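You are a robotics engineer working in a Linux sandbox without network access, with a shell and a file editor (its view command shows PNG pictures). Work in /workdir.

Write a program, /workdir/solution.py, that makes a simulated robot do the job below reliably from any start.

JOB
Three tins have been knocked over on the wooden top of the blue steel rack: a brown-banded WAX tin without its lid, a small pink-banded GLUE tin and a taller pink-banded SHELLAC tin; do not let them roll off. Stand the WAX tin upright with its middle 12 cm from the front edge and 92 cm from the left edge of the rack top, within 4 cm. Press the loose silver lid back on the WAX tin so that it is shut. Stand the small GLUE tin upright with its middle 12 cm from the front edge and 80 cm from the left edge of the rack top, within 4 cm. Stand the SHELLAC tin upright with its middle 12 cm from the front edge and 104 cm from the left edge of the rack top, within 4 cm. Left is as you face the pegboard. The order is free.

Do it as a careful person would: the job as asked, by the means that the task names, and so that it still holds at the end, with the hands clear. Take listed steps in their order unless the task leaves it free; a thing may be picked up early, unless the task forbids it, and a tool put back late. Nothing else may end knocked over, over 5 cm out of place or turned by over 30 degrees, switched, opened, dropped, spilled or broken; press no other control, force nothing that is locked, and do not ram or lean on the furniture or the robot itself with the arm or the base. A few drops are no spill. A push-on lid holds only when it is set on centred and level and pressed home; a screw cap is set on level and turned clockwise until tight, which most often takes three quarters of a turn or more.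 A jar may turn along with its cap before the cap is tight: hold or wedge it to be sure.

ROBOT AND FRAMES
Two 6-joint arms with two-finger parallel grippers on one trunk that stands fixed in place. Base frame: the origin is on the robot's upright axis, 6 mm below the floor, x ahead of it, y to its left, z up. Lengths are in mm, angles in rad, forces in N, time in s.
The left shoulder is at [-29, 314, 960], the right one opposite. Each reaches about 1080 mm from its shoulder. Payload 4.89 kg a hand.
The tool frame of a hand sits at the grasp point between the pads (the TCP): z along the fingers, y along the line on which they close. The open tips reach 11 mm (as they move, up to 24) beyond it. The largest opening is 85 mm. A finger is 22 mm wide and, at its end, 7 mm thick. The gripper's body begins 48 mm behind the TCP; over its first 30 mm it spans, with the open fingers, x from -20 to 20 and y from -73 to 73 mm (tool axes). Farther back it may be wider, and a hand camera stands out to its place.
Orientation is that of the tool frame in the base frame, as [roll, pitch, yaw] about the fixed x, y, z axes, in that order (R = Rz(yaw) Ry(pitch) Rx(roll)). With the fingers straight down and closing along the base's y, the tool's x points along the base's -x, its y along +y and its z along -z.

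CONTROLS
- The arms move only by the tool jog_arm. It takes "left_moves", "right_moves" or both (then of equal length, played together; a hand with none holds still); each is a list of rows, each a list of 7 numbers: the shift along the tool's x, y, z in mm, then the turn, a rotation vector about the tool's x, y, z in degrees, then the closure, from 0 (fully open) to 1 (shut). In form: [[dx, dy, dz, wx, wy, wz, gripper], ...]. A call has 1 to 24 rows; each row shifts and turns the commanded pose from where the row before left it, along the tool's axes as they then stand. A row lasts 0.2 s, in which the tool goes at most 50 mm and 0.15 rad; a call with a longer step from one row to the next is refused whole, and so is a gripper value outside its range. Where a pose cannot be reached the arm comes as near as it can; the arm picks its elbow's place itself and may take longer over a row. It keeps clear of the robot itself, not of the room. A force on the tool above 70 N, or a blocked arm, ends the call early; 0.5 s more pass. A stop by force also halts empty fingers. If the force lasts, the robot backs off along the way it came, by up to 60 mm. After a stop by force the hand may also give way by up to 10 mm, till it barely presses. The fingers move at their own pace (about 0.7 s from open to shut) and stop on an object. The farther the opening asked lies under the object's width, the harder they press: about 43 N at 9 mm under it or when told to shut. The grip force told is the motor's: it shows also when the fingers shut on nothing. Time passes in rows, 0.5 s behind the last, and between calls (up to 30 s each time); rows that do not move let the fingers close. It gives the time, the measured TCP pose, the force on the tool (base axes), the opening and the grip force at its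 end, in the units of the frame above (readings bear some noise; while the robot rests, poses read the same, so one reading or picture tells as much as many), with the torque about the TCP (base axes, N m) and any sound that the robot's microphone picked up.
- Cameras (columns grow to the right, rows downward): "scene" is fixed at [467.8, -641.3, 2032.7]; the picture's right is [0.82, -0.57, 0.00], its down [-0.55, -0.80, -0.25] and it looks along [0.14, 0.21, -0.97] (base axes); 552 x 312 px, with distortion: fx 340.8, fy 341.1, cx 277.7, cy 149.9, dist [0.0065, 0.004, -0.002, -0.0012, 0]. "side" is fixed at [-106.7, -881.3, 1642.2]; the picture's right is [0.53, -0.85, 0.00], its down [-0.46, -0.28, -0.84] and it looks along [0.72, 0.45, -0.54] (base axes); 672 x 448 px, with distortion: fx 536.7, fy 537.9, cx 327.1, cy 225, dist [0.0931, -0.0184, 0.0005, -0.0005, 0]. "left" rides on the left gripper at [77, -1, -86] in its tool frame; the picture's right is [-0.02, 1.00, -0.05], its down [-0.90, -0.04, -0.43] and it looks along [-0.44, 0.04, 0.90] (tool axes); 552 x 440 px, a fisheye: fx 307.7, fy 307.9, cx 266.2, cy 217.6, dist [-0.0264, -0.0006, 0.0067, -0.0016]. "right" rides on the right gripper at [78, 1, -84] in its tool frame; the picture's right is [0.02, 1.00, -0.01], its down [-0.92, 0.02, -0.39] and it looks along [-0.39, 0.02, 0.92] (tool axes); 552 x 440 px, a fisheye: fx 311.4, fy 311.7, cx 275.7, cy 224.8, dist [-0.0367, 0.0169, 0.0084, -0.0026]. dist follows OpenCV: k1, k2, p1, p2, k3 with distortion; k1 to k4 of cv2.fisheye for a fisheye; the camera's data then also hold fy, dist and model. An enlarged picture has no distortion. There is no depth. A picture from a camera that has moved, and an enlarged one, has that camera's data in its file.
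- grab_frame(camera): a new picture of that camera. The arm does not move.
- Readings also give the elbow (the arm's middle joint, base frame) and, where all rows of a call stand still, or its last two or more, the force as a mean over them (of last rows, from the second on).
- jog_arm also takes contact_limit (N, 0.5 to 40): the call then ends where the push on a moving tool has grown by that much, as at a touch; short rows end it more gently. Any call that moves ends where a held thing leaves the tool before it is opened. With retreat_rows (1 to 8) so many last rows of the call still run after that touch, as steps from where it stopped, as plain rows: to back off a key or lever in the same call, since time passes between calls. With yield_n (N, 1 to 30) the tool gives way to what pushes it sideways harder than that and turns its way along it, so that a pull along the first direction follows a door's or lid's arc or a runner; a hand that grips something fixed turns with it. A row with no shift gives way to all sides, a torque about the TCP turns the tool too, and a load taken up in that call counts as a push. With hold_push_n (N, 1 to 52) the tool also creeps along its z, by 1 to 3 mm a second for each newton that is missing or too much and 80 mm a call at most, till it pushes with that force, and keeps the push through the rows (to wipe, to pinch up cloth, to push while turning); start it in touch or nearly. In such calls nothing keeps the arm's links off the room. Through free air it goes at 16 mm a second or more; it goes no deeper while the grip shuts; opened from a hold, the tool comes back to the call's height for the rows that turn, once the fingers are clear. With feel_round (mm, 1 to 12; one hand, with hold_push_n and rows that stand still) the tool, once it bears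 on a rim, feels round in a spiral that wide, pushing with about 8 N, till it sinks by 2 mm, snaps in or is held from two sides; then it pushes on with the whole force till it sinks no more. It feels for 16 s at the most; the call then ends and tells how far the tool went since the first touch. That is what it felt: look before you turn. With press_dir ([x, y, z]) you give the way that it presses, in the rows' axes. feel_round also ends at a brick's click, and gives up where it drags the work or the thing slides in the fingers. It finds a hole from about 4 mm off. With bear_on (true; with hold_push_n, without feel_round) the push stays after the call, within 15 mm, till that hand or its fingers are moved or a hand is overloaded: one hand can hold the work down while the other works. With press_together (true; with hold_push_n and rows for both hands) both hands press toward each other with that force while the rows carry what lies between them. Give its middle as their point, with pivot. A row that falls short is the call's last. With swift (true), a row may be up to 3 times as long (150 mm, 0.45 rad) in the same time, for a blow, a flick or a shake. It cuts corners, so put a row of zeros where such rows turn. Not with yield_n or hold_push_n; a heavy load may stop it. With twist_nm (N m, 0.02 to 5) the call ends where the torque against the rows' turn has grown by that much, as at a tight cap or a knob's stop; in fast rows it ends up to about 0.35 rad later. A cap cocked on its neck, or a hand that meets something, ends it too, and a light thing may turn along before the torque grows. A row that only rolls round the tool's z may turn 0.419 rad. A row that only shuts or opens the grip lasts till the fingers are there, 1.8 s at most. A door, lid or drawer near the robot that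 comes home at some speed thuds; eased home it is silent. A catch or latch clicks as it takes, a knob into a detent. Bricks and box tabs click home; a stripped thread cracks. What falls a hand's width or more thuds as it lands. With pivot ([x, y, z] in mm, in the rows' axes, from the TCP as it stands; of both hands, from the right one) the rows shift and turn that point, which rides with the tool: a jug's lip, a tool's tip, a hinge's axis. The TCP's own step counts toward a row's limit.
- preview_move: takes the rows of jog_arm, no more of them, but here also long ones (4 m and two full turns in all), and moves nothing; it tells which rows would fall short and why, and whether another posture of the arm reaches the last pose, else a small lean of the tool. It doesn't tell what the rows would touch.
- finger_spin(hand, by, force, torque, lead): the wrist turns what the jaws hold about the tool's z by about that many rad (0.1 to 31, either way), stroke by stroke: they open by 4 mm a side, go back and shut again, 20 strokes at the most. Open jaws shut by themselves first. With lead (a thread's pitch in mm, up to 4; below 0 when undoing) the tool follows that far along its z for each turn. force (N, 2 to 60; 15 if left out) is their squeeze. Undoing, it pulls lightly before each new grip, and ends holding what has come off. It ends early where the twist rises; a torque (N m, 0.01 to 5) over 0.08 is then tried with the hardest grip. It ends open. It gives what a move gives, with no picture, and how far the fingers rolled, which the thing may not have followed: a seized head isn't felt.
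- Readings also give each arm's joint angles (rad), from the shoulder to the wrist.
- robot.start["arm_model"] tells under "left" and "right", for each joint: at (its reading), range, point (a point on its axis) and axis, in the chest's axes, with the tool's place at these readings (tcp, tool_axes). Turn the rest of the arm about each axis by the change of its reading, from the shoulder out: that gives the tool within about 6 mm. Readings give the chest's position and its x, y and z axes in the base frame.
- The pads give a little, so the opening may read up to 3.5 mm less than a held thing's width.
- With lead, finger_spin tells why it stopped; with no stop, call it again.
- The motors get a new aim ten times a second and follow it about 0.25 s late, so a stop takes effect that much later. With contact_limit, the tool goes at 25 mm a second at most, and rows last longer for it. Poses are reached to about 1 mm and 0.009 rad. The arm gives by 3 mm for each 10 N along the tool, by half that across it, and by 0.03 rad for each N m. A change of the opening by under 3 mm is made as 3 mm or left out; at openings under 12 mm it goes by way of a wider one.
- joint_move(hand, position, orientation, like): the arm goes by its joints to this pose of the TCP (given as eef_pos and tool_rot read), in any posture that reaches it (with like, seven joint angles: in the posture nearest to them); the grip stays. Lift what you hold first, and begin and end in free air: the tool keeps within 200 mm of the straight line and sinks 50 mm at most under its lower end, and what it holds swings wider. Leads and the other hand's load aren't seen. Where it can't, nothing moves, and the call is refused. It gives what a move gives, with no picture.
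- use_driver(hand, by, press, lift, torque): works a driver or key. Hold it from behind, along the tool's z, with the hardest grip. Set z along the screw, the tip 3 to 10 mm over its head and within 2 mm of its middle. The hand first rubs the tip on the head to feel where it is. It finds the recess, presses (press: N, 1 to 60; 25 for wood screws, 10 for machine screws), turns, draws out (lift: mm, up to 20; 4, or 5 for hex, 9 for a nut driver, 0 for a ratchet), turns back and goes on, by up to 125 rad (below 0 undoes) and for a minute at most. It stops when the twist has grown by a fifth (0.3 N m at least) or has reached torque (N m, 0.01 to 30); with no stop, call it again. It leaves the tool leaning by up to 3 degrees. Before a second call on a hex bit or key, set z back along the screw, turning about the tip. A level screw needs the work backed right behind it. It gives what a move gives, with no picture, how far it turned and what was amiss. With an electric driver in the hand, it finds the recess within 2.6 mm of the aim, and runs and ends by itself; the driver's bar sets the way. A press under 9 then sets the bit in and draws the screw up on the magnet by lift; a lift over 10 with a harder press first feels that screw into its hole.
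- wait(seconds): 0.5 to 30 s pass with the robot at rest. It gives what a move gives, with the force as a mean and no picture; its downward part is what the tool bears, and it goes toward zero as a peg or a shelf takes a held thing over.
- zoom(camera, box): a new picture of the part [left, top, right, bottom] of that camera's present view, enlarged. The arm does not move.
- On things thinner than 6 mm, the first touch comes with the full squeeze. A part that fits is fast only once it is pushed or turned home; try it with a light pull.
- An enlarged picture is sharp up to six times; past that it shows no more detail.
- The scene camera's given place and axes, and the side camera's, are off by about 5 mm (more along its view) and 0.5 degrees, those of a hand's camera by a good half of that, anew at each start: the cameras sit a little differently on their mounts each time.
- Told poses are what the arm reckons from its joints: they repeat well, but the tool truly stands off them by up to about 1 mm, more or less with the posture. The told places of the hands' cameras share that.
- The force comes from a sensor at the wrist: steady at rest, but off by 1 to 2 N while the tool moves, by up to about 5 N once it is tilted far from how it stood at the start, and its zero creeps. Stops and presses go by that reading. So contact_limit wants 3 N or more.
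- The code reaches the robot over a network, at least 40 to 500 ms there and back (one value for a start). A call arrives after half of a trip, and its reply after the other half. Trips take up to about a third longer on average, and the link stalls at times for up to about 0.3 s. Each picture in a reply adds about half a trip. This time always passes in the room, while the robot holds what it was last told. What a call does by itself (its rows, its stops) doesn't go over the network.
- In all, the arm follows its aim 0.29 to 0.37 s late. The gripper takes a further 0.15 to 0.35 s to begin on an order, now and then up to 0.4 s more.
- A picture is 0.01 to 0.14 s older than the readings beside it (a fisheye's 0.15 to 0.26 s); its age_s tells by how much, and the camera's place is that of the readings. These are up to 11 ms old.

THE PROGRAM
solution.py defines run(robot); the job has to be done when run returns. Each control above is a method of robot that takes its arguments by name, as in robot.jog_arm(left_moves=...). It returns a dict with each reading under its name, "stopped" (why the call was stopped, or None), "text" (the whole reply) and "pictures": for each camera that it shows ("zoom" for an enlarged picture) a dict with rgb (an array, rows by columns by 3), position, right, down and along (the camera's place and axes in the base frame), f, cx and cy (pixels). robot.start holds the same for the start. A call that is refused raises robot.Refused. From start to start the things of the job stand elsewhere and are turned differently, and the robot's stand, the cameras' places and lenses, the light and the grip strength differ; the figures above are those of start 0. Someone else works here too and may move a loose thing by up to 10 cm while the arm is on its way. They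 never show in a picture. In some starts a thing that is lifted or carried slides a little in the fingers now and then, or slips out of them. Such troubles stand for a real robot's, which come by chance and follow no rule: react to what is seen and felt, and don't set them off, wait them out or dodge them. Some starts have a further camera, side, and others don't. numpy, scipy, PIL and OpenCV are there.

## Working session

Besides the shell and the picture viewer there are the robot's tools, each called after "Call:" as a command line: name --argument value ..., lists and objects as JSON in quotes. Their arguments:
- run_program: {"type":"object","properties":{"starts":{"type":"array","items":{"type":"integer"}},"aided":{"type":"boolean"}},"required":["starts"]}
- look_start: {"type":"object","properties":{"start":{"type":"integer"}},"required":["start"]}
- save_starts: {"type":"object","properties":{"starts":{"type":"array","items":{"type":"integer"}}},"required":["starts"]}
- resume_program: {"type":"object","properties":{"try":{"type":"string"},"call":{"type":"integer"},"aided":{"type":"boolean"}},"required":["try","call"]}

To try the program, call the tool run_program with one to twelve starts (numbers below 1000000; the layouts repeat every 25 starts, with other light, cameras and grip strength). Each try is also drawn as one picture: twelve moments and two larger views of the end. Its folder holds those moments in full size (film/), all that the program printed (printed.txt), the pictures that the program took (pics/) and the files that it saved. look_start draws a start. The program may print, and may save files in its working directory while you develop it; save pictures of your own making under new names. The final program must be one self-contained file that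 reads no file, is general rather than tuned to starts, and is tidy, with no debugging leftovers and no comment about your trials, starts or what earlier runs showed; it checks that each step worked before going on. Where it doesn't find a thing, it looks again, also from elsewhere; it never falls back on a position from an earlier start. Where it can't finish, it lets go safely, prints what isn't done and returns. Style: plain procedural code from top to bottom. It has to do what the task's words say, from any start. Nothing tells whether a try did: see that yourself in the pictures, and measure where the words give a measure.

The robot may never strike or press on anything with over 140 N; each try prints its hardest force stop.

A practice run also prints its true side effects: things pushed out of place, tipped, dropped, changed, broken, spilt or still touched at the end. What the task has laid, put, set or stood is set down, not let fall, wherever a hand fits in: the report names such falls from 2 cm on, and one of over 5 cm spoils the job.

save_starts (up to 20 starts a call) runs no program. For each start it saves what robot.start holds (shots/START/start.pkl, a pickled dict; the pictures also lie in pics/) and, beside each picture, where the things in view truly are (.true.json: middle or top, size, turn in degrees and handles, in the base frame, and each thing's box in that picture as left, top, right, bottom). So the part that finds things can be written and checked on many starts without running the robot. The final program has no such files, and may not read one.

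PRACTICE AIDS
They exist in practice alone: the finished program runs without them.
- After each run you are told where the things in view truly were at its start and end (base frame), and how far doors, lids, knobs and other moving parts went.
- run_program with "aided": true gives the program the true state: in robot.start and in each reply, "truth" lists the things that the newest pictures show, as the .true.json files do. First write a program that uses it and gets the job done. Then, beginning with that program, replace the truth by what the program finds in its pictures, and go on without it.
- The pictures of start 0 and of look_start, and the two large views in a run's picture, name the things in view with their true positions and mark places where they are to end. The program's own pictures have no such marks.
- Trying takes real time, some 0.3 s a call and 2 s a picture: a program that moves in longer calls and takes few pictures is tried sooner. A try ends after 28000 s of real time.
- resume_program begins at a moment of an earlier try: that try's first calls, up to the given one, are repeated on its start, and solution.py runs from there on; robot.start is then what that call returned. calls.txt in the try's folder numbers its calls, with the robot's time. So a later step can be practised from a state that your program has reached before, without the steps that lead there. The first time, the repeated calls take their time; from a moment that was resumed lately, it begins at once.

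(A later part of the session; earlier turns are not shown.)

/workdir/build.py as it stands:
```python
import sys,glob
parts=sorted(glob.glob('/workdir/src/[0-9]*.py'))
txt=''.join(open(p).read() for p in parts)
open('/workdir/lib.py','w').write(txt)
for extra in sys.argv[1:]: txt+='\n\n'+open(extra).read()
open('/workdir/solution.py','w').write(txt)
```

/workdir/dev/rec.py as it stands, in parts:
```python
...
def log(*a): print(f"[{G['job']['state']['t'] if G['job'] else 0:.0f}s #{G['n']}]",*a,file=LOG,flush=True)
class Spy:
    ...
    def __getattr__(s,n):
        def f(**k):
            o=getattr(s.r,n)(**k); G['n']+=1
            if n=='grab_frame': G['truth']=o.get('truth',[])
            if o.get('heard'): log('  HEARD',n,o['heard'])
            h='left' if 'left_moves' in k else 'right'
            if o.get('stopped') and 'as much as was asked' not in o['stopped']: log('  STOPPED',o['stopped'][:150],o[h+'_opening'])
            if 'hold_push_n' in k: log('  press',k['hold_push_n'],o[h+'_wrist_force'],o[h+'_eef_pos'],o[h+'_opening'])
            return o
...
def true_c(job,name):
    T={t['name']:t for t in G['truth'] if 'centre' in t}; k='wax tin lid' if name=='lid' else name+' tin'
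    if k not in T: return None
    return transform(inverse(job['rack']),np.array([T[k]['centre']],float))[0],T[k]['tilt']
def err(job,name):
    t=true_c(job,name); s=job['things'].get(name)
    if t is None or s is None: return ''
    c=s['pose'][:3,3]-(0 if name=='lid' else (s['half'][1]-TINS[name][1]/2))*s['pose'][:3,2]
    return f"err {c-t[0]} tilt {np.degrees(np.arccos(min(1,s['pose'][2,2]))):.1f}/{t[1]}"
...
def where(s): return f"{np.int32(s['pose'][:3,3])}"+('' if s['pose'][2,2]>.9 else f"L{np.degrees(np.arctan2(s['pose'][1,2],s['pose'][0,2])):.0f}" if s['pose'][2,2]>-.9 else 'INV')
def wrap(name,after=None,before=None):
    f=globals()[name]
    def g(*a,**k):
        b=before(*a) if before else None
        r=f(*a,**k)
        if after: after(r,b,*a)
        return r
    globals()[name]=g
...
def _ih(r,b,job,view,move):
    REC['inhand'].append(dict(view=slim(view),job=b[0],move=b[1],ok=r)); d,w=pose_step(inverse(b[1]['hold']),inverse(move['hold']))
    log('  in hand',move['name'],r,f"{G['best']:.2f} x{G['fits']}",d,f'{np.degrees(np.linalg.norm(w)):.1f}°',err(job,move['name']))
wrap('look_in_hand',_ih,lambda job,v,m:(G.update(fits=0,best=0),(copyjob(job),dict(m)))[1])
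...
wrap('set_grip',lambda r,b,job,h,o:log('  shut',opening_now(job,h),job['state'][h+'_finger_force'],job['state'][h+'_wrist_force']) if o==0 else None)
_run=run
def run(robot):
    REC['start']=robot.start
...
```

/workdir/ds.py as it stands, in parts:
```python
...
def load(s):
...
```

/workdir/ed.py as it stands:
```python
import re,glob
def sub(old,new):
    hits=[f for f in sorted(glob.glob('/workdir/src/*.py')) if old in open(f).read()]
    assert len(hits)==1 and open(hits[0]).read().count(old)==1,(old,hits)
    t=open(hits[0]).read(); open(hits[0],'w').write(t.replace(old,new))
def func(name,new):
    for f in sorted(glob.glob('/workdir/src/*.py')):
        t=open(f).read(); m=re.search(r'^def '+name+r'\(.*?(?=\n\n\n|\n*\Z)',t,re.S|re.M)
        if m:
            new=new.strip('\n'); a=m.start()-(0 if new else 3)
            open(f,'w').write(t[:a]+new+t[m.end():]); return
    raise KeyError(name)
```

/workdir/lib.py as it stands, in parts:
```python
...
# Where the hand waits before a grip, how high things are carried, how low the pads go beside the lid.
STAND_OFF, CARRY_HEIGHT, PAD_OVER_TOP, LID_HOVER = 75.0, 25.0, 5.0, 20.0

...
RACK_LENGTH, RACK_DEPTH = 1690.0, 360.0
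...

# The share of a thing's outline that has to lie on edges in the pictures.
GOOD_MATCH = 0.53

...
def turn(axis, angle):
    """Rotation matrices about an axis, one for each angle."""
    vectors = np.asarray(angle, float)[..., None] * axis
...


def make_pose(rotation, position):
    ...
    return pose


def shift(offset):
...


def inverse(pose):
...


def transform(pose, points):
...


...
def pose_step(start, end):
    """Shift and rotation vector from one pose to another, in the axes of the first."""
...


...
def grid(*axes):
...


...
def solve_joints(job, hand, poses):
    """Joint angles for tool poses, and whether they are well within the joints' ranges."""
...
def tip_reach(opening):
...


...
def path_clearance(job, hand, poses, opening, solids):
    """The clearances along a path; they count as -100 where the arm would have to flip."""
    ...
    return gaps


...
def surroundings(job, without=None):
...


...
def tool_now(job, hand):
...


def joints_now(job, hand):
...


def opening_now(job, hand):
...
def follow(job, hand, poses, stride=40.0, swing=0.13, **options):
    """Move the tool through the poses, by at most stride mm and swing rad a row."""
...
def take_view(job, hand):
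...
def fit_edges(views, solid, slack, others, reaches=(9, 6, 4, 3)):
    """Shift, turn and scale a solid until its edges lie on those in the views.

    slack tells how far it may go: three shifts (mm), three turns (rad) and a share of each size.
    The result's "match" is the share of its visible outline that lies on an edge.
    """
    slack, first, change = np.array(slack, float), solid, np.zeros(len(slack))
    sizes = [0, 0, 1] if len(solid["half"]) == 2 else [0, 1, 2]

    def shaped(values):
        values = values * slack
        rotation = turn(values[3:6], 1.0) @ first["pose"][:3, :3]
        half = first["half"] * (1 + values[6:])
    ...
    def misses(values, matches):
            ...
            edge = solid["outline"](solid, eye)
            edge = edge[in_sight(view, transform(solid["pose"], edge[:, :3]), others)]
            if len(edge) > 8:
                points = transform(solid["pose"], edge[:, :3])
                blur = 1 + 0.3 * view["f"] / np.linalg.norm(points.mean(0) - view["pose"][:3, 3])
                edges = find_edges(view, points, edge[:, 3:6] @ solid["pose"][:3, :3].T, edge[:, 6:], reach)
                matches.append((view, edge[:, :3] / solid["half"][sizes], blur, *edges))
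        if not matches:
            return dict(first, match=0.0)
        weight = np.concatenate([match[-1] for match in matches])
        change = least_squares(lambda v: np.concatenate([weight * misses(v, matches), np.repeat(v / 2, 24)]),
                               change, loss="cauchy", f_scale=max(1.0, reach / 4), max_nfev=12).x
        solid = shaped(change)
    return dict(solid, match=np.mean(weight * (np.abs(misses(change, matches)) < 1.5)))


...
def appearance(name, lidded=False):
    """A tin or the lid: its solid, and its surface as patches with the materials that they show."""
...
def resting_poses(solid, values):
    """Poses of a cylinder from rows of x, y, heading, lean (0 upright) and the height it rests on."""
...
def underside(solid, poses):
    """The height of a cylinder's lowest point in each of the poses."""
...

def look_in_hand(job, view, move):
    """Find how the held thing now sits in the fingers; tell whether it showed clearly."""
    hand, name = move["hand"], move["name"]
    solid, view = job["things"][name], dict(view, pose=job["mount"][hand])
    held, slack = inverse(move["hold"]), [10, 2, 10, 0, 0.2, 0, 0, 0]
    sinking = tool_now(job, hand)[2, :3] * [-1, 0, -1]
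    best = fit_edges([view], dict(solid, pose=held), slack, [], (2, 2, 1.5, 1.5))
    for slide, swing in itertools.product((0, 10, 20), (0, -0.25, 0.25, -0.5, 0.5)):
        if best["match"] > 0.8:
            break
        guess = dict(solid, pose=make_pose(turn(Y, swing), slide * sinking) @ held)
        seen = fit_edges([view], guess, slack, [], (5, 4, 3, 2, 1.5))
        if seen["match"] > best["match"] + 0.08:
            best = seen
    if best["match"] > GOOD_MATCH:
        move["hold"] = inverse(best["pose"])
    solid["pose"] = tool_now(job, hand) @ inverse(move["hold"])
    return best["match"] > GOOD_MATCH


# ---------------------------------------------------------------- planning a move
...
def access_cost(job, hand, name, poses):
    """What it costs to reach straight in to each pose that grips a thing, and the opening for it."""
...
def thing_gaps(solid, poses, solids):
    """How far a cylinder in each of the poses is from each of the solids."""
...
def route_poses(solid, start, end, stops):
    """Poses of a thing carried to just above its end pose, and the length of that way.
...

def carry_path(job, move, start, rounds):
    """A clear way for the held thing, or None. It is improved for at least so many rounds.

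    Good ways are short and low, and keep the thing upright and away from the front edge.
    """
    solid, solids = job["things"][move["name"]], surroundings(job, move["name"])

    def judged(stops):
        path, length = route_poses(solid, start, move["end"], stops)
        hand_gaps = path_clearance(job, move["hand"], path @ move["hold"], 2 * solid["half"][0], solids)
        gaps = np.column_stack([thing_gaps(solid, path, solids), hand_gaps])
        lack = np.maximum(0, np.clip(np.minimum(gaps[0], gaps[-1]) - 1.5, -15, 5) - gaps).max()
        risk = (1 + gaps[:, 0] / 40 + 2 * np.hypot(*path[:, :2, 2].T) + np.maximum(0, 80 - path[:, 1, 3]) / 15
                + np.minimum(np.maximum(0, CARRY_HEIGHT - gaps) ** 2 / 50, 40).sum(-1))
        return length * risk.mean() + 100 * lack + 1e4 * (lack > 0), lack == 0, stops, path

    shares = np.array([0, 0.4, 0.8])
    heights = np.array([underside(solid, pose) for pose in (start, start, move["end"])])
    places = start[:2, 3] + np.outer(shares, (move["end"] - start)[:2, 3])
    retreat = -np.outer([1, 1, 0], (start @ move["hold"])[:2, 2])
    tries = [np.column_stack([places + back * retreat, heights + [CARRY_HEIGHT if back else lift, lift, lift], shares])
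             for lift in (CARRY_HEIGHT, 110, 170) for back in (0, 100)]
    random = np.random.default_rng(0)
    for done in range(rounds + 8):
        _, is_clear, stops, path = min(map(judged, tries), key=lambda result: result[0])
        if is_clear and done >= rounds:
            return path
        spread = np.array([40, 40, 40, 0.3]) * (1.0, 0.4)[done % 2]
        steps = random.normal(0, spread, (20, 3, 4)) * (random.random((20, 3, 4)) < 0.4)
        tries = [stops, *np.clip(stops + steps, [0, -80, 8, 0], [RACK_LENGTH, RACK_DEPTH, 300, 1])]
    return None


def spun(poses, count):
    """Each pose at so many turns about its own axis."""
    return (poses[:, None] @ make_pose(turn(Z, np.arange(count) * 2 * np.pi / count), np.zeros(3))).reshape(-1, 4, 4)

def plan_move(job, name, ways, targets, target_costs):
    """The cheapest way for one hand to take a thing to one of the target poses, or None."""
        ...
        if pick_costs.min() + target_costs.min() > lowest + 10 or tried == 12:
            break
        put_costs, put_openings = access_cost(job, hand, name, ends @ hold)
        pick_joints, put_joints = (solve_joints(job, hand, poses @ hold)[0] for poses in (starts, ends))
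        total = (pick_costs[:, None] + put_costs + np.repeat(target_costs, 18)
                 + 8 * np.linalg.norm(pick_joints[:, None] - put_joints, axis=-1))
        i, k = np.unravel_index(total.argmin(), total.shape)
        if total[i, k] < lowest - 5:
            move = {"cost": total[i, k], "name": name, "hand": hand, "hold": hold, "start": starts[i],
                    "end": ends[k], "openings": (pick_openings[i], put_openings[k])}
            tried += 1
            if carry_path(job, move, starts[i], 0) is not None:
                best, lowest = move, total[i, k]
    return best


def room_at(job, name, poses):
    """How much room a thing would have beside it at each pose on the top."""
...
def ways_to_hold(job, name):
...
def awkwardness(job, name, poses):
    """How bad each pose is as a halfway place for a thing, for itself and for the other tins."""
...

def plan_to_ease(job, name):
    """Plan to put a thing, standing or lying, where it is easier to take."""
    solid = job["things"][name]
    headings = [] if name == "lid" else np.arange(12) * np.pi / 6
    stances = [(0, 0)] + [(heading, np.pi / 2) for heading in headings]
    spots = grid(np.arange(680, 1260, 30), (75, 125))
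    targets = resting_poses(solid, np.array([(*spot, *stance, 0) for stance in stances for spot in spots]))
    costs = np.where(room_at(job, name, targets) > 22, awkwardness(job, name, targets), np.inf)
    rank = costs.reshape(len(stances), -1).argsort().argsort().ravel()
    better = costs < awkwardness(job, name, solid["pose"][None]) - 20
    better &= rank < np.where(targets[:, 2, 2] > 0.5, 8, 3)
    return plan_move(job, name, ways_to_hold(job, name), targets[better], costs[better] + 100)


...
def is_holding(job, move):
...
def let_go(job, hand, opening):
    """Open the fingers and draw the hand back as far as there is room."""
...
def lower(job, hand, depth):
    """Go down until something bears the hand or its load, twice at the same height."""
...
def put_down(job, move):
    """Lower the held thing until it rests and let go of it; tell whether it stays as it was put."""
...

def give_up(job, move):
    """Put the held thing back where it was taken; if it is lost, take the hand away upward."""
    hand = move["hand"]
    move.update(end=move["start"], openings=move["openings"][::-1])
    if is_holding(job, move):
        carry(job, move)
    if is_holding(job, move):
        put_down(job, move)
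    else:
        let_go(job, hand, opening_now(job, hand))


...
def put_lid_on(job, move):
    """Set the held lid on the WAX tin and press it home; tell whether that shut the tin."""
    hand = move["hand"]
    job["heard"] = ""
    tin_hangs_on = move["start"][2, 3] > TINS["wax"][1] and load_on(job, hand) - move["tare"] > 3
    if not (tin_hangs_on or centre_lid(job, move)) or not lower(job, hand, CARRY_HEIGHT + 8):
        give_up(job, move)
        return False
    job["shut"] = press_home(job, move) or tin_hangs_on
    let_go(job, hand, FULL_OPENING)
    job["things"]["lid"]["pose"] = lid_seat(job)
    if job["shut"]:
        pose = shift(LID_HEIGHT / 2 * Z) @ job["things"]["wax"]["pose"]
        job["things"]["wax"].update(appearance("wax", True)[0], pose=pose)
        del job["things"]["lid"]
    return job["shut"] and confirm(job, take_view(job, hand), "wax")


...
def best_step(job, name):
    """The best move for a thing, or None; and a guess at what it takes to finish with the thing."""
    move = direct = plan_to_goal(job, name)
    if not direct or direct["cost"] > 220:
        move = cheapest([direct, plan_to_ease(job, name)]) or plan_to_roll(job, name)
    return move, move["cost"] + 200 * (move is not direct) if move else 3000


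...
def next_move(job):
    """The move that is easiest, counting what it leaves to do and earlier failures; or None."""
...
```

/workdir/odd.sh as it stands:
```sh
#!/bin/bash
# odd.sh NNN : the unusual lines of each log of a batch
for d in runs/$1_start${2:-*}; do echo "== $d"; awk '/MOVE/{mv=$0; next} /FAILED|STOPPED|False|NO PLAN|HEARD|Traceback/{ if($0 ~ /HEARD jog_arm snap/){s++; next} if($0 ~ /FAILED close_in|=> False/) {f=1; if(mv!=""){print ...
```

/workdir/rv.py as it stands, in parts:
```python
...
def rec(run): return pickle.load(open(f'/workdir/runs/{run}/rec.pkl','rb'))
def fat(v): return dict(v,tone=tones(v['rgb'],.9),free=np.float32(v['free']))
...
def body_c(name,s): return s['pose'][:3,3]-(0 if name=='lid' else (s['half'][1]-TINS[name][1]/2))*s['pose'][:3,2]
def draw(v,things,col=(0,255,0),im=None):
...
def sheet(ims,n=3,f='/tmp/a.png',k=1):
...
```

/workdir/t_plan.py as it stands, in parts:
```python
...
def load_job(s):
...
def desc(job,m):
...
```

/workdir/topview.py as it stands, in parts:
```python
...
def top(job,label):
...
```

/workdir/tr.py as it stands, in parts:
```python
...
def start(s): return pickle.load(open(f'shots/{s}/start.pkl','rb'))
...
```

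```bash
cd /workdir && export OMP_NUM_THREADS=1 OPENBLAS_NUM_THREADS=1; sed -n '/#47\] MOVE/,/=> /p' runs/021_start224/log.txt | sed 's/  */ /g'; echo; grep -v "confirm.*True\|SURVEY" runs/021_start212/log.txt | sed -n '1,22p' | sed 's/  */ /g' | cut -c1-130; echo;  sed -n '/#38\] MOVE/,/=> /p' runs/021_start213/log.txt | sed 's/  */ /g' | tail -8; python - <<'EOF'
from rv import *
R=rec('021_start224'); ims=[]
c=R['confirm'][5]; job=c['job']; ims.append(draw(c['view'],job['things'].values()))
c=R['inhand'][0]; m=c['move']; s=dict(c['job']['things'][m['name']],pose=tool_now(c['job'],m['hand'])@inverse(m['hold'])); ims.append(draw(c['view'],[s]))
for t in c['view']['truth']:
    if 'centre' in t and any(k in t['name'] for k in('wax','glue','wicks')): print(t['name'],transform(inverse(job['rack']),np.array([t['centre']],float))[0],t.get('tilt'))
P=carry_path(job,m,job['things']['wax']['pose'],12)
so=surroundings(job,'wax'); names=['top','below','peg','sh','sh2']+[k for k in job['things'] if k!='wax']
G=thing_gaps(job['things']['wax'],P,so)
for p,g in list(zip(P,G))[::3]: print(p[:3,3],p[:3,2],[int(g[names.index(k)]) for k in('top','carton','glue','lid')])
c=rec('021_start213')['inhand'][1]; m=c['move']; s=dict(c['job']['things'][m['name']],pose=tool_now(c['job'],m['hand'])@inverse(m['hold'])); ims.append(draw(c['view'],[s]))
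sheet(ims,3,k=.8)
EOF
```

```text
[100s #47] MOVE wax right cost 52 lean 60 z8 85.0 [625 155 146] -> [920 120 60]
[140s #54] confirm wax True 0.93 moved [-2.4 2.1 -1.7] err [-1.9 1.2 -1.2] tilt 0.0/0
[142s #56] confirm wax True 0.93 moved [ 0.3 -0. 0.2] err [-1.6 1.2 -1. ] tilt 0.0/0
[144s #58] confirm wax True 0.91 moved [ 0.3 -0.2 0.3] err [-1.3 1. -0.7] tilt 0.0/0
[150s #61] shut 64.5 42.7 [-2.8, -0.6, 0.2]
[150s #62] HEARD jog_arm thud, thud
[156s #63] in hand wax False 0.32 x16 [0. 0. 0.] 0.0° err [-11.8 32. 28.8] tilt 0.7/60
[159s #65] lowered 3.6 of 58.3 64.8
[164s #69] confirm wax False 0.23 moved [0. 0. 0.] err [-10. 25.7 50.2] tilt 0.0/90
[164s #69] => False

[27s #15] MOVE glue right cost 53 lean 45 z9 85.0 [633 103 129] -> [800 120 42]
[74s #29] shut 59.2 26.6 [-0.1, -2.0, 1.9]
[78s #31] in hand glue True 1.00 x1 [ 0.1 -0.1 -0.7] 0.8° err [ 0.5 -0.3 -0.6] tilt 0.8/1
[83s #33] lowered 20.9 of 52.6 59.2
[89s #37] => True
[89s #37] MOVE wax right cost 68 lean 60 z8 85.0 [620 195 147] -> [920 120 60]
[117s #50] shut 66.0 27.6 [-0.1, -3.3, 3.8]
[123s #52] in hand wax True 0.64 x16 [ 6.3 3.4 -2.4] 34.5° err [17. -9.6 8.9] tilt 34.4/35
[127s #54] in hand wax True 0.62 x16 [ 4. -2.1 -8.3] 2.8° err [ 7.1 -4. 9.8] tilt 3.3/1
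[131s #56] lowered 5.0 of 45.0 66.0
[137s #60] confirm wax False 0.88 moved [0. 0. 0.] err [ 6.7 -3.6 9.8] tilt 0.0/0
[137s #60] => False
[163s #74] MOVE shellac right cost 87 lean 60 z11 85.0 [1110 175 33]L-176 -> [1040 120 62]
[199s #87] shut 66.4 26.7 [0.6, -0.4, -0.3]
[199s #88] STOPPED stopped in row 7 (right hand): the held thing left the tool; the commanded pose is now the measured one 0.0
[203s #88] FAILED carry
[204s #89] shut 0.0 17.2 [-0.9, 0.1, 6.9]
[204s #90] STOPPED stopped in row 4 (right hand): the held thing left the tool; the commanded pose is now the measured one 0.0
[208s #91] => False
[234s #105] MOVE lid right cost 69 lean 0 z12 85.0 [855 48 10] -> [913 127 132]
[270s #118] shut 65.6 26.2 [-0.3, -0.6, 0.1]
[274s #120] in hand lid True 0.97 x2 [-0.6 0. -4.6] 3.7° err [ 0.5 -0.9 0.2] tilt 3.7/0

[115s #46] confirm shellac True 0.91 moved [0.1 0.3 0.6] err [ 0.5 -0.7 -1.3] tilt 90.0/90
[117s #48] confirm shellac True 0.88 moved [-0. 0.3 0.3] err [ 0.4 -0.4 -1. ] tilt 90.0/90
[125s #51] shut 64.4 29.5 [-0.7, -0.2, 1.7]
[131s #53] in hand shellac True 0.59 x16 [ 0.9 -0. 1.7] 11.6° err [-31.5 10.6 21.5] tilt 9.7/31
[135s #55] in hand shellac True 0.60 x16 [ 0.1 0.1 -0.7] 0.8° err [-34.4 12.7 14.9] tilt 0.3/40
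[137s #56] lowered -0.2 of 55.6 64.4
[143s #60] confirm shellac False 0.26 moved [0. 0. 0.] err [ 3.3 1.4 44.1] tilt 0.0/90
[143s #60] => False
wax tin [932.   89.4  60.2] 60
glue tin [ 876.6 -129.5 -767.8] 22
beeswax candle [1223.2  237.8   72.2] 0
beeswax candle [1249.9   77.7   49.2] 0
[623.1 157.7 145.2] [0. 0. 1.] [84, -1, 72, 198]
[642.7 152.4 160.3] [0. 0. 1.] [100, 13, 65, 185]
[663.7 145.9 169.3] [0. 0. 1.] [109, 22, 58, 171]
[687.4 137.1 166.7] [0. 0. 1.] [106, 22, 46, 148]
[711.  128.3 164.2] [0. 0. 1.] [103, 38, 41, 127]
[734.7 119.5 161.6] [0. 0. 1.] [101, 60, 39, 108]
[758.4 118.  153.6] [0. 0. 1.] [93, 82, 30, 89]
[782.2 116.7 145.5] [0. 0. 1.] [85, 105, 22, 72]
[806.  115.4 137.4] [0. 0. 1.] [77, 129, 19, 59]
[829.8 114.1 129.3] [0. 0. 1.] [69, 152, 23, 49]
[853.  113.9 120. ] [0. 0. 1.] [59, 175, 32, 40]
[875.4 116.  108.4] [0. 0. 1.] [48, 197, 42, 29]
[897.7 118.   96.8] [0. 0. 1.] [36, 219, 59, 23]
[920.  120.   85.2] [0. 0. 1.] [25, 241, 78, 31]
```

View /tmp/a.png

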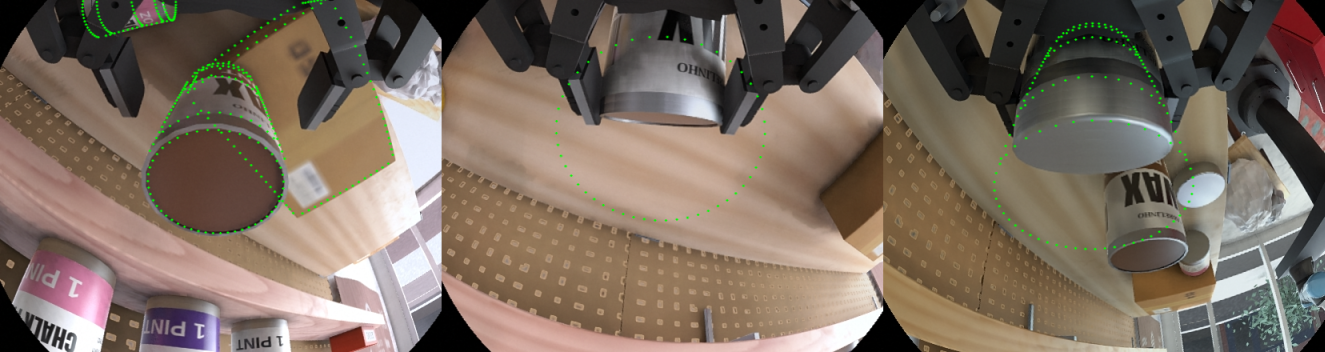

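```bash
cd /workdir && export OMP_NUM_THREADS=1 OPENBLAS_NUM_THREADS=1; cat > t_hand.py <<'EOF'
from rv import *
import time,lib
def cases(pat,hard=True):
    for r in sorted(glob.glob(f'runs/{pat}/rec.pkl')):
        for c in pickle.load(open(r,'rb'))['inhand']:
            job,m=c['job'],c['move']; n=m['name']; t,tilt=true_c(job,c['view'],n)
            if t is None: continue
            lidded=job['shut']; s=dict(appearance(n,lidded)[0],pose=tool_now(job,m['hand'])@inverse(m['hold'])); job['things'][n]=s
            e=np.linalg.norm(body_c(n,s)-t); a=abs(np.degrees(np.arccos(min(1,s['pose'][2,2])))-tilt)
            if (e>6 or a>5)==hard: yield r.split('/')[1],c
def check(label,c):
    job,m=pickle.loads(pickle.dumps(c['job'])),dict(c['move']); n=m['name']; t,tilt=true_c(job,c['view'],n); M=[]
    f=lib.fit_edges; lib.fit_edges=lambda *a:(M.append(f(*a)),M[-1])[1]; t0=time.time()
    e0=np.linalg.norm(body_c(n,job['things'][n])-t)
    ok=lib.look_in_hand(job,fat(c['view']),m); lib.fit_edges=f; s=job['things'][n]; T=tool_now(job,m['hand'])
    E=np.array([np.linalg.norm(body_c(n,dict(x,pose=T@x['pose']))-t) for x in M]); Q=np.array([x['match'] for x in M])
    return f"{label} #{c['view']['n']} {n} off {e0:.0f} {ok} err {np.linalg.norm(body_c(n,s)-t):.1f} tilt {np.degrees(np.arccos(min(1,s['pose'][2,2]))):.0f}/{tilt} right {Q[E<8].max(initial=0):.2f}x{(E<8).sum()} wrong {Q[E>=8].max(initial=0):.2f} n{len(M)} {time.time()-t0:.1f}s",draw(c['view'],[s])
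if __name__=='__main__':
    if sys.argv[1:]: pickle.dump(list(cases(sys.argv[1])),open('/tmp/hard.pkl','wb'))
    R=[check(*c) for c in pickle.load(open('/tmp/hard.pkl','rb'))]
    print('\n'.join(r[0] for r in R)); sheet([r[1] for r in R],4,k=.6)
EOF
python - <<'EOF'
from ed import *
sub("itertools.product((0, 10, 20), (0, -0.25, 0.25, -0.5, 0.5))","itertools.product((0, 10, 20, 30, 40, 50, -10, -20), (0, -0.25, 0.25, -0.5, 0.5, -0.75, 0.75, -1, 1))")
EOF
python build.py dev/rec.py; python t_hand.py '02[01]*'
```

```text
020_start202 #32 wax off 39 False err 39.4 tilt 90/90 right 0.00x0 wrong 0.45 n73 2.4s
020_start202 #90 glue off 23 True err 4.0 tilt 6/0 right 0.99x1 wrong 0.47 n11 0.3s
020_start202 #92 glue off 16 True err 3.0 tilt 0/3 right 0.97x1 wrong 0.10 n2 0.0s
020_start209 #31 glue off 18 True err 1.1 tilt 5/8 right 0.96x1 wrong 0.09 n56 0.6s
021_start212 #52 wax off 28 True err 21.4 tilt 34/35 right 0.00x0 wrong 0.66 n73 2.5s
021_start212 #54 wax off 22 True err 12.8 tilt 3/1 right 0.62x3 wrong 0.59 n73 2.4s
021_start213 #53 shellac off 36 True err 39.6 tilt 10/31 right 0.00x0 wrong 0.65 n73 2.3s
021_start213 #55 shellac off 40 True err 51.4 tilt 3/40 right 0.00x0 wrong 0.65 n73 2.2s
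021_start216 #76 glue off 27 True err 2.2 tilt 4/0 right 0.91x5 wrong 0.54 n31 1.1s
021_start216 #78 glue off 12 True err 1.6 tilt 10/8 right 0.96x3 wrong 0.46 n13 0.4s
021_start217 #73 shellac off 26 True err 1.6 tilt 1/1 right 0.84x1 wrong 0.64 n11 0.3s
021_start223 #31 glue off 28 True err 6.9 tilt 13/6 right 1.00x2 wrong 0.79 n22 0.7s
021_start223 #33 glue off 8 True err 7.7 tilt 1/10 right 1.00x1 wrong 0.00 n1 0.0s
021_start223 #54 wax off 32 True err 1.8 tilt 1/0 right 0.84x1 wrong 0.56 n20 0.7s
021_start224 #63 wax off 45 True err 38.4 tilt 27/60 right 0.00x0 wrong 0.55 n73 2.2s
```

View /tmp/a.png

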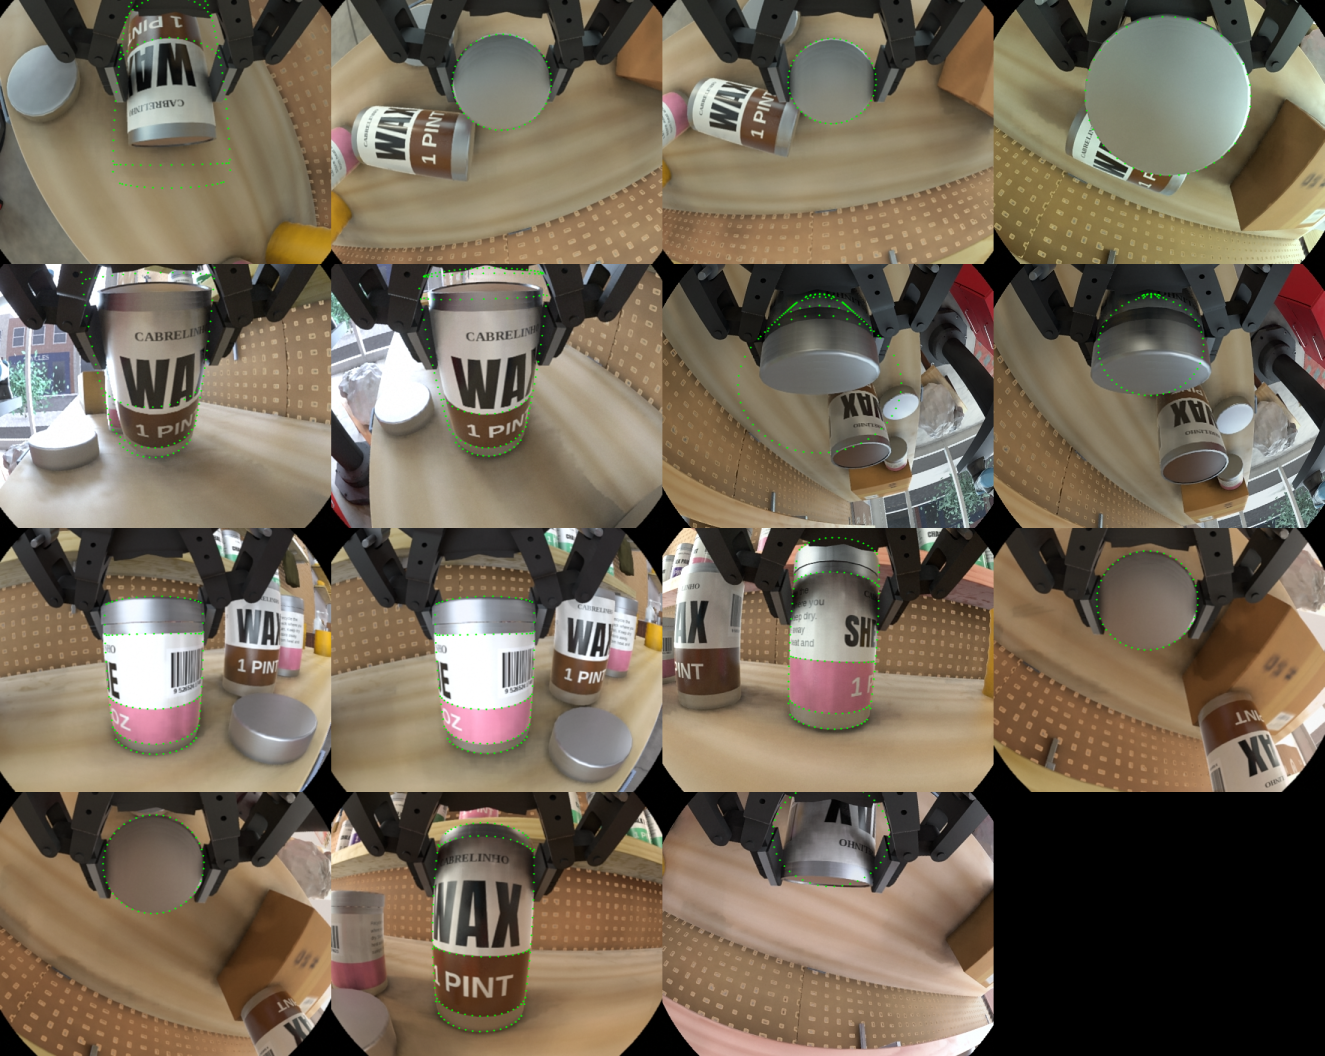

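```bash
cd /workdir && export OMP_NUM_THREADS=1 OPENBLAS_NUM_THREADS=1; python - <<'EOF'
from ed import *
func('look_in_hand','''
def look_in_hand(job, view, move):
    """Find how the held thing now sits in the fingers; tell whether it showed clearly."""
    hand, name = move["hand"], move["name"]
    solid, view = job["things"][name], dict(view, pose=job["mount"][hand])

    def best_fits(poses, reaches):
        fits = [fit_edges([view], dict(solid, pose=pose), [10, 2, 10, 0, 0.2, 0, 0, 0], [], reaches) for pose in poses]
        return sorted(fits, key=lambda fit: -round(fit["match"], 1))

    best = best_fits([inverse(move["hold"])], (2, 2, 1.5, 1.5))[0]
    if best["match"] < 0.8:
        rough = best_fits(slid_poses(solid, inverse(move["hold"])), (5,))
        seen = best_fits([fit["pose"] for fit in rough[:30]], (4, 3, 2, 1.5))[0]
        best = seen if seen["match"] > best["match"] + 0.08 else best
    if best["match"] > CLEAR_MATCH:
        move["hold"] = inverse(best["pose"])
    solid["pose"] = tool_now(job, hand) @ inverse(move["hold"])
    return best["match"] > CLEAR_MATCH
''')
sub("def look_in_hand(",'''def slid_poses(solid, held):
    """Poses in the tool frame to which a thing can slide and swing between the pads, the nearest first."""
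    pads = shift((tip_reach(2 * solid["half"][0]) - 15) * Z)
    changes = grid(np.arange(-24, 25, 8), [0], np.arange(-56, 49, 8), np.arange(-1.2, 1.3, 0.2))
    changes = changes[np.argsort(np.linalg.norm(changes * [2, 0, 1, 100], axis=-1))]
    poses = pads @ make_pose(turn(Y, changes[:, 3]), np.zeros(3)) @ inverse(pads) @ held @ shift(changes[:, :3])
    x, y, z = (inverse(poses) @ pads)[:, :3, 3].T
    return poses[(np.hypot(x, y) < 22) & (np.abs(z) < solid["half"][1] + 15)]


def look_in_hand(''')
sub("GOOD_MATCH = 0.53","GOOD_MATCH, CLEAR_MATCH = 0.53, 0.7")
sub("has to lie on edges in the pictures.","has to lie on edges in the pictures; the same for a held thing.")
EOF
python build.py dev/rec.py; python t_hand.py
```

```text
020_start202 #32 wax off 39 False err 39.4 tilt 90/90 right 0.57x33 wrong 0.67 n1123 9.1s
020_start202 #90 glue off 23 True err 2.6 tilt 4/0 right 1.00x40 wrong 1.00 n876 7.0s
020_start202 #92 glue off 16 True err 1.2 tilt 2/3 right 0.99x37 wrong 0.99 n811 6.6s
020_start209 #31 glue off 18 True err 1.1 tilt 5/8 right 1.00x91 wrong 1.00 n1045 5.6s
021_start212 #52 wax off 28 True err 1.1 tilt 34/35 right 0.78x26 wrong 0.75 n941 7.9s
021_start212 #54 wax off 22 True err 0.3 tilt 0/1 right 0.88x36 wrong 0.72 n941 8.0s
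021_start213 #53 shellac off 36 True err 0.7 tilt 31/31 right 0.95x40 wrong 0.83 n1123 10.2s
021_start213 #55 shellac off 40 True err 1.5 tilt 39/40 right 0.96x32 wrong 0.81 n941 7.8s
021_start216 #76 glue off 27 True err 76.8 tilt 0/0 right 0.94x46 wrong 1.00 n876 7.9s
021_start216 #78 glue off 12 True err 1.6 tilt 10/8 right 0.96x49 wrong 0.70 n811 7.2s
021_start217 #73 shellac off 26 True err 1.6 tilt 1/1 right 0.87x39 wrong 0.74 n941 8.1s
021_start223 #31 glue off 28 True err 3.4 tilt 2/6 right 1.00x37 wrong 1.00 n1045 8.3s
021_start223 #33 glue off 8 True err 7.7 tilt 1/10 right 1.00x1 wrong 0.00 n1 0.0s
021_start223 #54 wax off 32 True err 1.7 tilt 1/0 right 0.84x41 wrong 0.73 n941 8.1s
021_start224 #63 wax off 45 True err 34.6 tilt 23/60 right 0.78x19 wrong 0.89 n941 7.1s
```

```bash
cd /workdir && export OMP_NUM_THREADS=1 OPENBLAS_NUM_THREADS=1; python - <<'EOF'
from ed import *
sub("""            return dict(first, match=0.0)""","""            return dict(first, match=0.0, seen=0)""")
sub("""(np.abs(misses(change, matches)) < 1.5)))""","""(np.abs(misses(change, matches)) < 1.5)), seen=len(weight))""")
sub("""The result's "match" is the share of its visible outline that lies on an edge.""","""The result's "match" is the share of its "seen" outline points that lie on an edge.""")
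func('look_in_hand','''
def look_in_hand(job, view, move):
    """Find how the held thing now sits in the fingers; tell whether it showed clearly."""
    hand, held = move["hand"], inverse(move["hold"])
    solid, view = job["things"][move["name"]], dict(view, pose=job["mount"][hand])

    def rating(fit):
        slide, swing = np.linalg.norm(pose_step(held, fit["pose"]), axis=-1)
        return fit["match"] * fit["seen"] / (fit["seen"] + 12) - 0.001 * slide - 0.05 * swing

    def best_fits(poses, reaches):
        fits = [fit_edges([view], dict(solid, pose=pose), [10, 2, 10, 0, 0.2, 0, 0, 0], [], reaches) for pose in poses]
        return sorted(fits, key=rating, reverse=True)

    best = best_fits([held], (2, 2, 1.5, 1.5))[0]
    if best["match"] < 0.76:
        rough = best_fits(slid_poses(solid, held), (5,))
        best = max(best, best_fits([fit["pose"] for fit in rough[:30]], (4, 3, 2, 1.5))[0], key=rating)
    if best["match"] > CLEAR_MATCH:
        move["hold"] = inverse(best["pose"])
    solid["pose"] = tool_now(job, hand) @ inverse(move["hold"])
    return best["match"] > CLEAR_MATCH
''')
sub("""    changes = changes[np.argsort(np.linalg.norm(changes * [2, 0, 1, 100], axis=-1))]\n""","")
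sub("between the pads, the nearest first.","between the pads.")
EOF
python build.py dev/rec.py; python t_hand.py; python - <<'EOF'
from t_hand import *
import re
n=0
for c in cases('02[01]*',False):
    t=check(*c)[0]; n+=1; m=re.search(r'(True|False) err ([\d.]+) tilt (\d+)/(\d+) right ([\d.]+)',t)
    if m.group(1)=='False' or float(m.group(2))>4 or abs(int(m.group(3))-int(m.group(4)))>3 or ' n1 ' not in t: print(t)
print(n)
EOF
```

```text
020_start202 #32 wax off 39 False err 39.4 tilt 90/90 right 0.57x34 wrong 0.67 n1123 8.9s
020_start202 #90 glue off 23 True err 8.8 tilt 12/0 right 1.00x40 wrong 1.00 n876 6.8s
020_start202 #92 glue off 16 True err 6.3 tilt 6/3 right 0.99x41 wrong 0.99 n811 6.5s
020_start209 #31 glue off 18 True err 2.3 tilt 3/8 right 1.00x90 wrong 1.00 n1045 5.5s
021_start212 #52 wax off 28 True err 1.1 tilt 34/35 right 0.78x29 wrong 0.75 n941 7.8s
021_start212 #54 wax off 22 True err 0.3 tilt 0/1 right 0.88x38 wrong 0.72 n941 7.9s
021_start213 #53 shellac off 36 True err 0.7 tilt 31/31 right 0.95x41 wrong 0.83 n1123 9.1s
021_start213 #55 shellac off 40 True err 1.6 tilt 39/40 right 0.96x34 wrong 0.81 n941 7.5s
021_start216 #76 glue off 27 True err 1.9 tilt 3/0 right 0.94x48 wrong 1.00 n876 7.4s
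021_start216 #78 glue off 12 True err 1.6 tilt 10/8 right 0.96x51 wrong 0.70 n811 7.1s
021_start217 #73 shellac off 26 True err 1.6 tilt 1/1 right 0.87x40 wrong 0.74 n941 8.3s
021_start223 #31 glue off 28 True err 8.8 tilt 6/6 right 1.00x41 wrong 1.00 n1045 8.3s
021_start223 #33 glue off 8 True err 7.7 tilt 1/10 right 1.00x1 wrong 0.00 n1 0.0s
021_start223 #54 wax off 32 True err 1.7 tilt 1/0 right 0.84x43 wrong 0.65 n941 7.8s
021_start224 #63 wax off 45 True err 4.2 tilt 60/60 right 0.78x22 wrong 0.89 n941 7.1s
021_start212 #120 lid off 5 True err 1.5 tilt 0/0 right 0.99x86 wrong 0.83 n421 3.4s
021_start212 #121 lid off 1 True err 1.0 tilt 4/0 right 0.96x1 wrong 0.00 n1 0.0s
144
```

```bash
cd /workdir && export OMP_NUM_THREADS=1 OPENBLAS_NUM_THREADS=1; cp -r src /tmp/src_021; python - <<'EOF'
from ed import *
sub("= 75.0, 25.0, 5.0, 20.0","= 75.0, 16.0, 5.0, 20.0")
sub("lower(job, hand, CARRY_HEIGHT + 8)","lower(job, hand, LID_HOVER + 13)")
func('carry_path','''
def carry_path(job, move, start, rounds):
    """A clear way for the held thing, or None, and its cost. It is improved for at least so many rounds.

    Good ways are short and low, lead round other things rather than over them, and keep the thing
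    upright and away from the front edge.
    """
    solid, solids = job["things"][move["name"]], surroundings(job, move["name"])

    def judged(stops):
        path, length = route_poses(solid, start, move["end"], stops)
        hand_gaps = path_clearance(job, move["hand"], path @ move["hold"], 2 * solid["half"][0], solids)
        gaps = np.column_stack([thing_gaps(solid, path, solids), hand_gaps])
        lack = np.maximum(0, np.clip(np.minimum(gaps[0], gaps[-1]) - 1.5, -15, 5) - gaps).max()
        below = thing_gaps(solid, shift(np.outer(8 - gaps[:, 0], Z)) @ path, solids[1:])
        risk = ((1 + gaps[:, 0] / 40 + 2 * np.hypot(*path[:, :2, 2].T)) * np.maximum(1, (130 - path[:, 1, 3]) / 40)
                + np.clip(4 - below / 4, 0, 6).sum(-1) + np.clip(3.2 - gaps / 6, 0, 6).sum(-1) ** 2)
        return length * risk.mean() + 100 * lack + 1e4 * (lack > 0), lack == 0, stops, path

    shares = np.array([0, 0.4, 0.8])
    heights = np.array([underside(solid, pose) for pose in (start, start, move["end"])])
    places = start[:2, 3] + np.outer(shares, (move["end"] - start)[:2, 3])
    retreat = -np.outer([1, 1, 0], (start @ move["hold"])[:2, 2])
    detours = [(np.outer([0, 1, 1], [0, aside]), 0) for aside in (-70, 0, 70)]
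    detours += [(0, lift) for lift in (90, 150)] + [(100 * retreat, [0, lift, lift]) for lift in (0, 90, 150)]
    tries = [np.column_stack([places + aside, heights + CARRY_HEIGHT + lift, shares]) for aside, lift in detours]
    random = np.random.default_rng(0)
    for done in range(rounds + 8):
        cost, is_clear, stops, path = min(map(judged, tries), key=lambda result: result[0])
        if is_clear and done >= rounds:
            return path, cost
        spread = np.array([40, 40, 40, 0.3]) * (1.0, 0.5, 0.2)[done % 3]
        steps = random.normal(0, spread, (20, 3, 4)) * (random.random((20, 3, 4)) < 0.3)
        tries = [stops, *np.clip(stops + steps, [0, -80, 12, 0], [RACK_LENGTH, RACK_DEPTH, 300, 1])]
    return None, np.inf
''')
sub("""            if carry_path(job, move, starts[i], 0) is not None:
                best, lowest = move, total[i, k]
    return best
""","""            if carry_path(job, move, starts[i], 0)[1] < np.inf:
                best, lowest = move, total[i, k]
    return best and dict(best, cost=lowest + 0.03 * carry_path(job, best, best["start"], 4)[1])
""")
sub('''move = {"cost": total[i, k], "name": name,''','''move = {"name": name,''')
sub('direct["cost"] > 220','direct["cost"] > 280')
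func('plan_to_ease','''
def halfway_places(job, name):
    """The best free places for a thing to stand or lie for a while, and what each costs."""
    headings = [] if name == "lid" else np.arange(12) * np.pi / 6
    stances = [(0, 0)] + [(heading, np.pi / 2) for heading in headings]
    spots = grid(np.arange(680, 1260, 30), (75, 125))
    places = resting_poses(job["things"][name], np.array([(*spot, *stance, 0) for stance in stances for spot in spots]))
    costs = np.where(room_at(job, name, places) > 22, awkwardness(job, name, places), np.inf)
    rank = costs.reshape(len(stances), -1).argsort().argsort().ravel()
    best = (costs < np.inf) & (rank < np.where(places[:, 2, 2] > 0.5, 8, 3))
    return places[best], costs[best]


def plan_to_ease(job, name):
    """Plan to put a thing where it is easier to take."""
    targets, costs = halfway_places(job, name)
    better = costs < awkwardness(job, name, job["things"][name]["pose"][None]) - 20
    return plan_move(job, name, ways_to_hold(job, name), targets[better], costs[better] + 100)
''')
func('carry','''
def aim_anew(job, move, targets, target_costs):
    """End a move under way at the best of the target poses; tell whether one suits the present hold."""
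    hand, ends = move["hand"], spun(targets, 36)
    costs, openings = access_cost(job, hand, move["name"], ends @ move["hold"])
    if not (costs < np.inf).any():
        return False
    way = np.linalg.norm(solve_joints(job, hand, ends @ move["hold"])[0] - joints_now(job, hand), axis=-1)
    best = np.argmin(costs + np.repeat(target_costs, 36) + 40 * way)
    move.update(end=ends[best], openings=(move["openings"][0], openings[best]))
    return True


def carry(job, move):
    """Take the held thing to just above its end pose, feeling and looking on the way whether it slides."""
    hand, bumps = move["hand"], 0
    for _ in range(8):
        held = inverse(move["hold"])
        path = carry_path(job, move, tool_now(job, hand) @ held, 15)[0]
        if path is None:
            return False
        for leg, push in zip(np.split(path @ move["hold"], (4, 16, 28)), (10, 4, 4, 4)):
            arrived = follow(job, hand, leg, 5, 0.05, contact_limit=push)
            if not is_holding(job, move):
                return False
            shows = look_in_hand(job, take_view(job, hand), move)
            slid = (np.linalg.norm(pose_step(held, inverse(move["hold"])), axis=-1) > (7, 0.12)).any()
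            if slid or not arrived:
                break
        error = job["things"][move["name"]]["pose"] - move["end"]
        if np.linalg.norm(error[:2, 3]) < 10 and np.linalg.norm(error[:3, 2]) < 0.14:
            return True
        bumps += not slid
        if bumps > 2 or not shows or slid and not aim_anew(job, move, move["end"][None], [0]):
            return False
    return False
''')
func('give_up','''
def give_up(job, move):
    """Put the held thing down at a free place; if it is lost, only draw the hand back."""
    if is_holding(job, move) and aim_anew(job, move, *halfway_places(job, move["name"])):
        carry(job, move)
    if is_holding(job, move):
        put_down(job, move)
    else:
        let_go(job, move["hand"], opening_now(job, move["hand"]))
''')
t=open('dev/rec.py').read()
t=t.replace("            if 'hold_push_n' in k:","            if o.get('stopped') and G.get('carry'): log('  BUMP',k.get('contact_limit'),o['stopped'][:18],len(k[h+'_moves']),G['job']['state'][h+'_wrist_force'],o[h+'_wrist_force'],o[h+'_opening'])\n            if 'hold_push_n' in k:")
t=t.replace("_run=run\n","wrap('carry',lambda *a:G.update(carry=0),lambda *a:G.update(carry=1))\n_run=run\n")
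t=t.replace("""°',err(job,move['name']))""","""°',err(job,move['name']),where(job['things'][move['name']]),'SLID'*int(np.linalg.norm(d)>6 or np.linalg.norm(w)>.1))""")
open('dev/rec.py','w').write(t)
t=open('odd.sh').read().replace("FAILED|STOPPED","FAILED|BUMP|SLID|STOPPED"); open('odd.sh','w').write(t)
EOF
python build.py dev/rec.py; cat > t_path.py <<'EOF'
from topview import *
ims=[]
for s in map(int,sys.argv[1:]):
    job=load_job(s); im=top(job,f'L{s}'); t0=time.time(); o=''
    for k in range(4):
        m=next_move(job); P,c=carry_path(job,m,m['start'],15); n=m['name']; o+=f"{desc(job,m)} p{c:.0f} | "
        col={'wax':(20,70,140),'glue':(200,100,255),'shellac':(0,0,255),'lid':(120,120,120)}[n]
        for p in P:
            cv2.circle(im,tuple(np.int32([(p[0,3]-200)*.4,(400-p[1,3])*.4])),1,col,-1)
            cv2.circle(im,tuple(np.int32([(p[0,3]-200)*.4,250-underside(job['things'][n],p)*.4])),1,col,-1)
        job['things'][n]['pose']=m['end']
    cv2.line(im,(0,250),(560,250),(0,0,0)); print(s,o,int(time.time()-t0)); ims.append(cv2.resize(im[20:260,80:480],None,fx=1.6,fy=1.6))
cv2.imwrite('/tmp/a.png',np.vstack([np.hstack(ims[i:i+2]) for i in range(0,len(ims),2)]))
EOF
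python t_path.py 0 24 13 3
```

```text
0 sR c85 a60 z3 g20 p896 | wR c104 a30 z32 g30 p1543 | gR c93 a45 z9 g35 p1259 | lR c136 a0 z12 g11 p1957 |  32
24 sR c118 a45 z32 g11 p428 | wR c101 a30 z32 g27 p1494 | gR c95 a45 z9 g35 p1162 | lR c141 a0 z12 g10 p1994 |  30
13 wR c104 a45 z32 g18 p927 | sR c112 a60 z-5 g15 p1416 | gR c119 a45 z9 g17 p1417 | lR c141 a0 z12 g10 p2036 |  37
3 sR c60 a60 z11 g26 p514 | wL c106 a30 z32 g29 p1529 | gR c93 a45 z9 g35 p1370 | lL c160 a15 z15 g11 p2021 |  29
```

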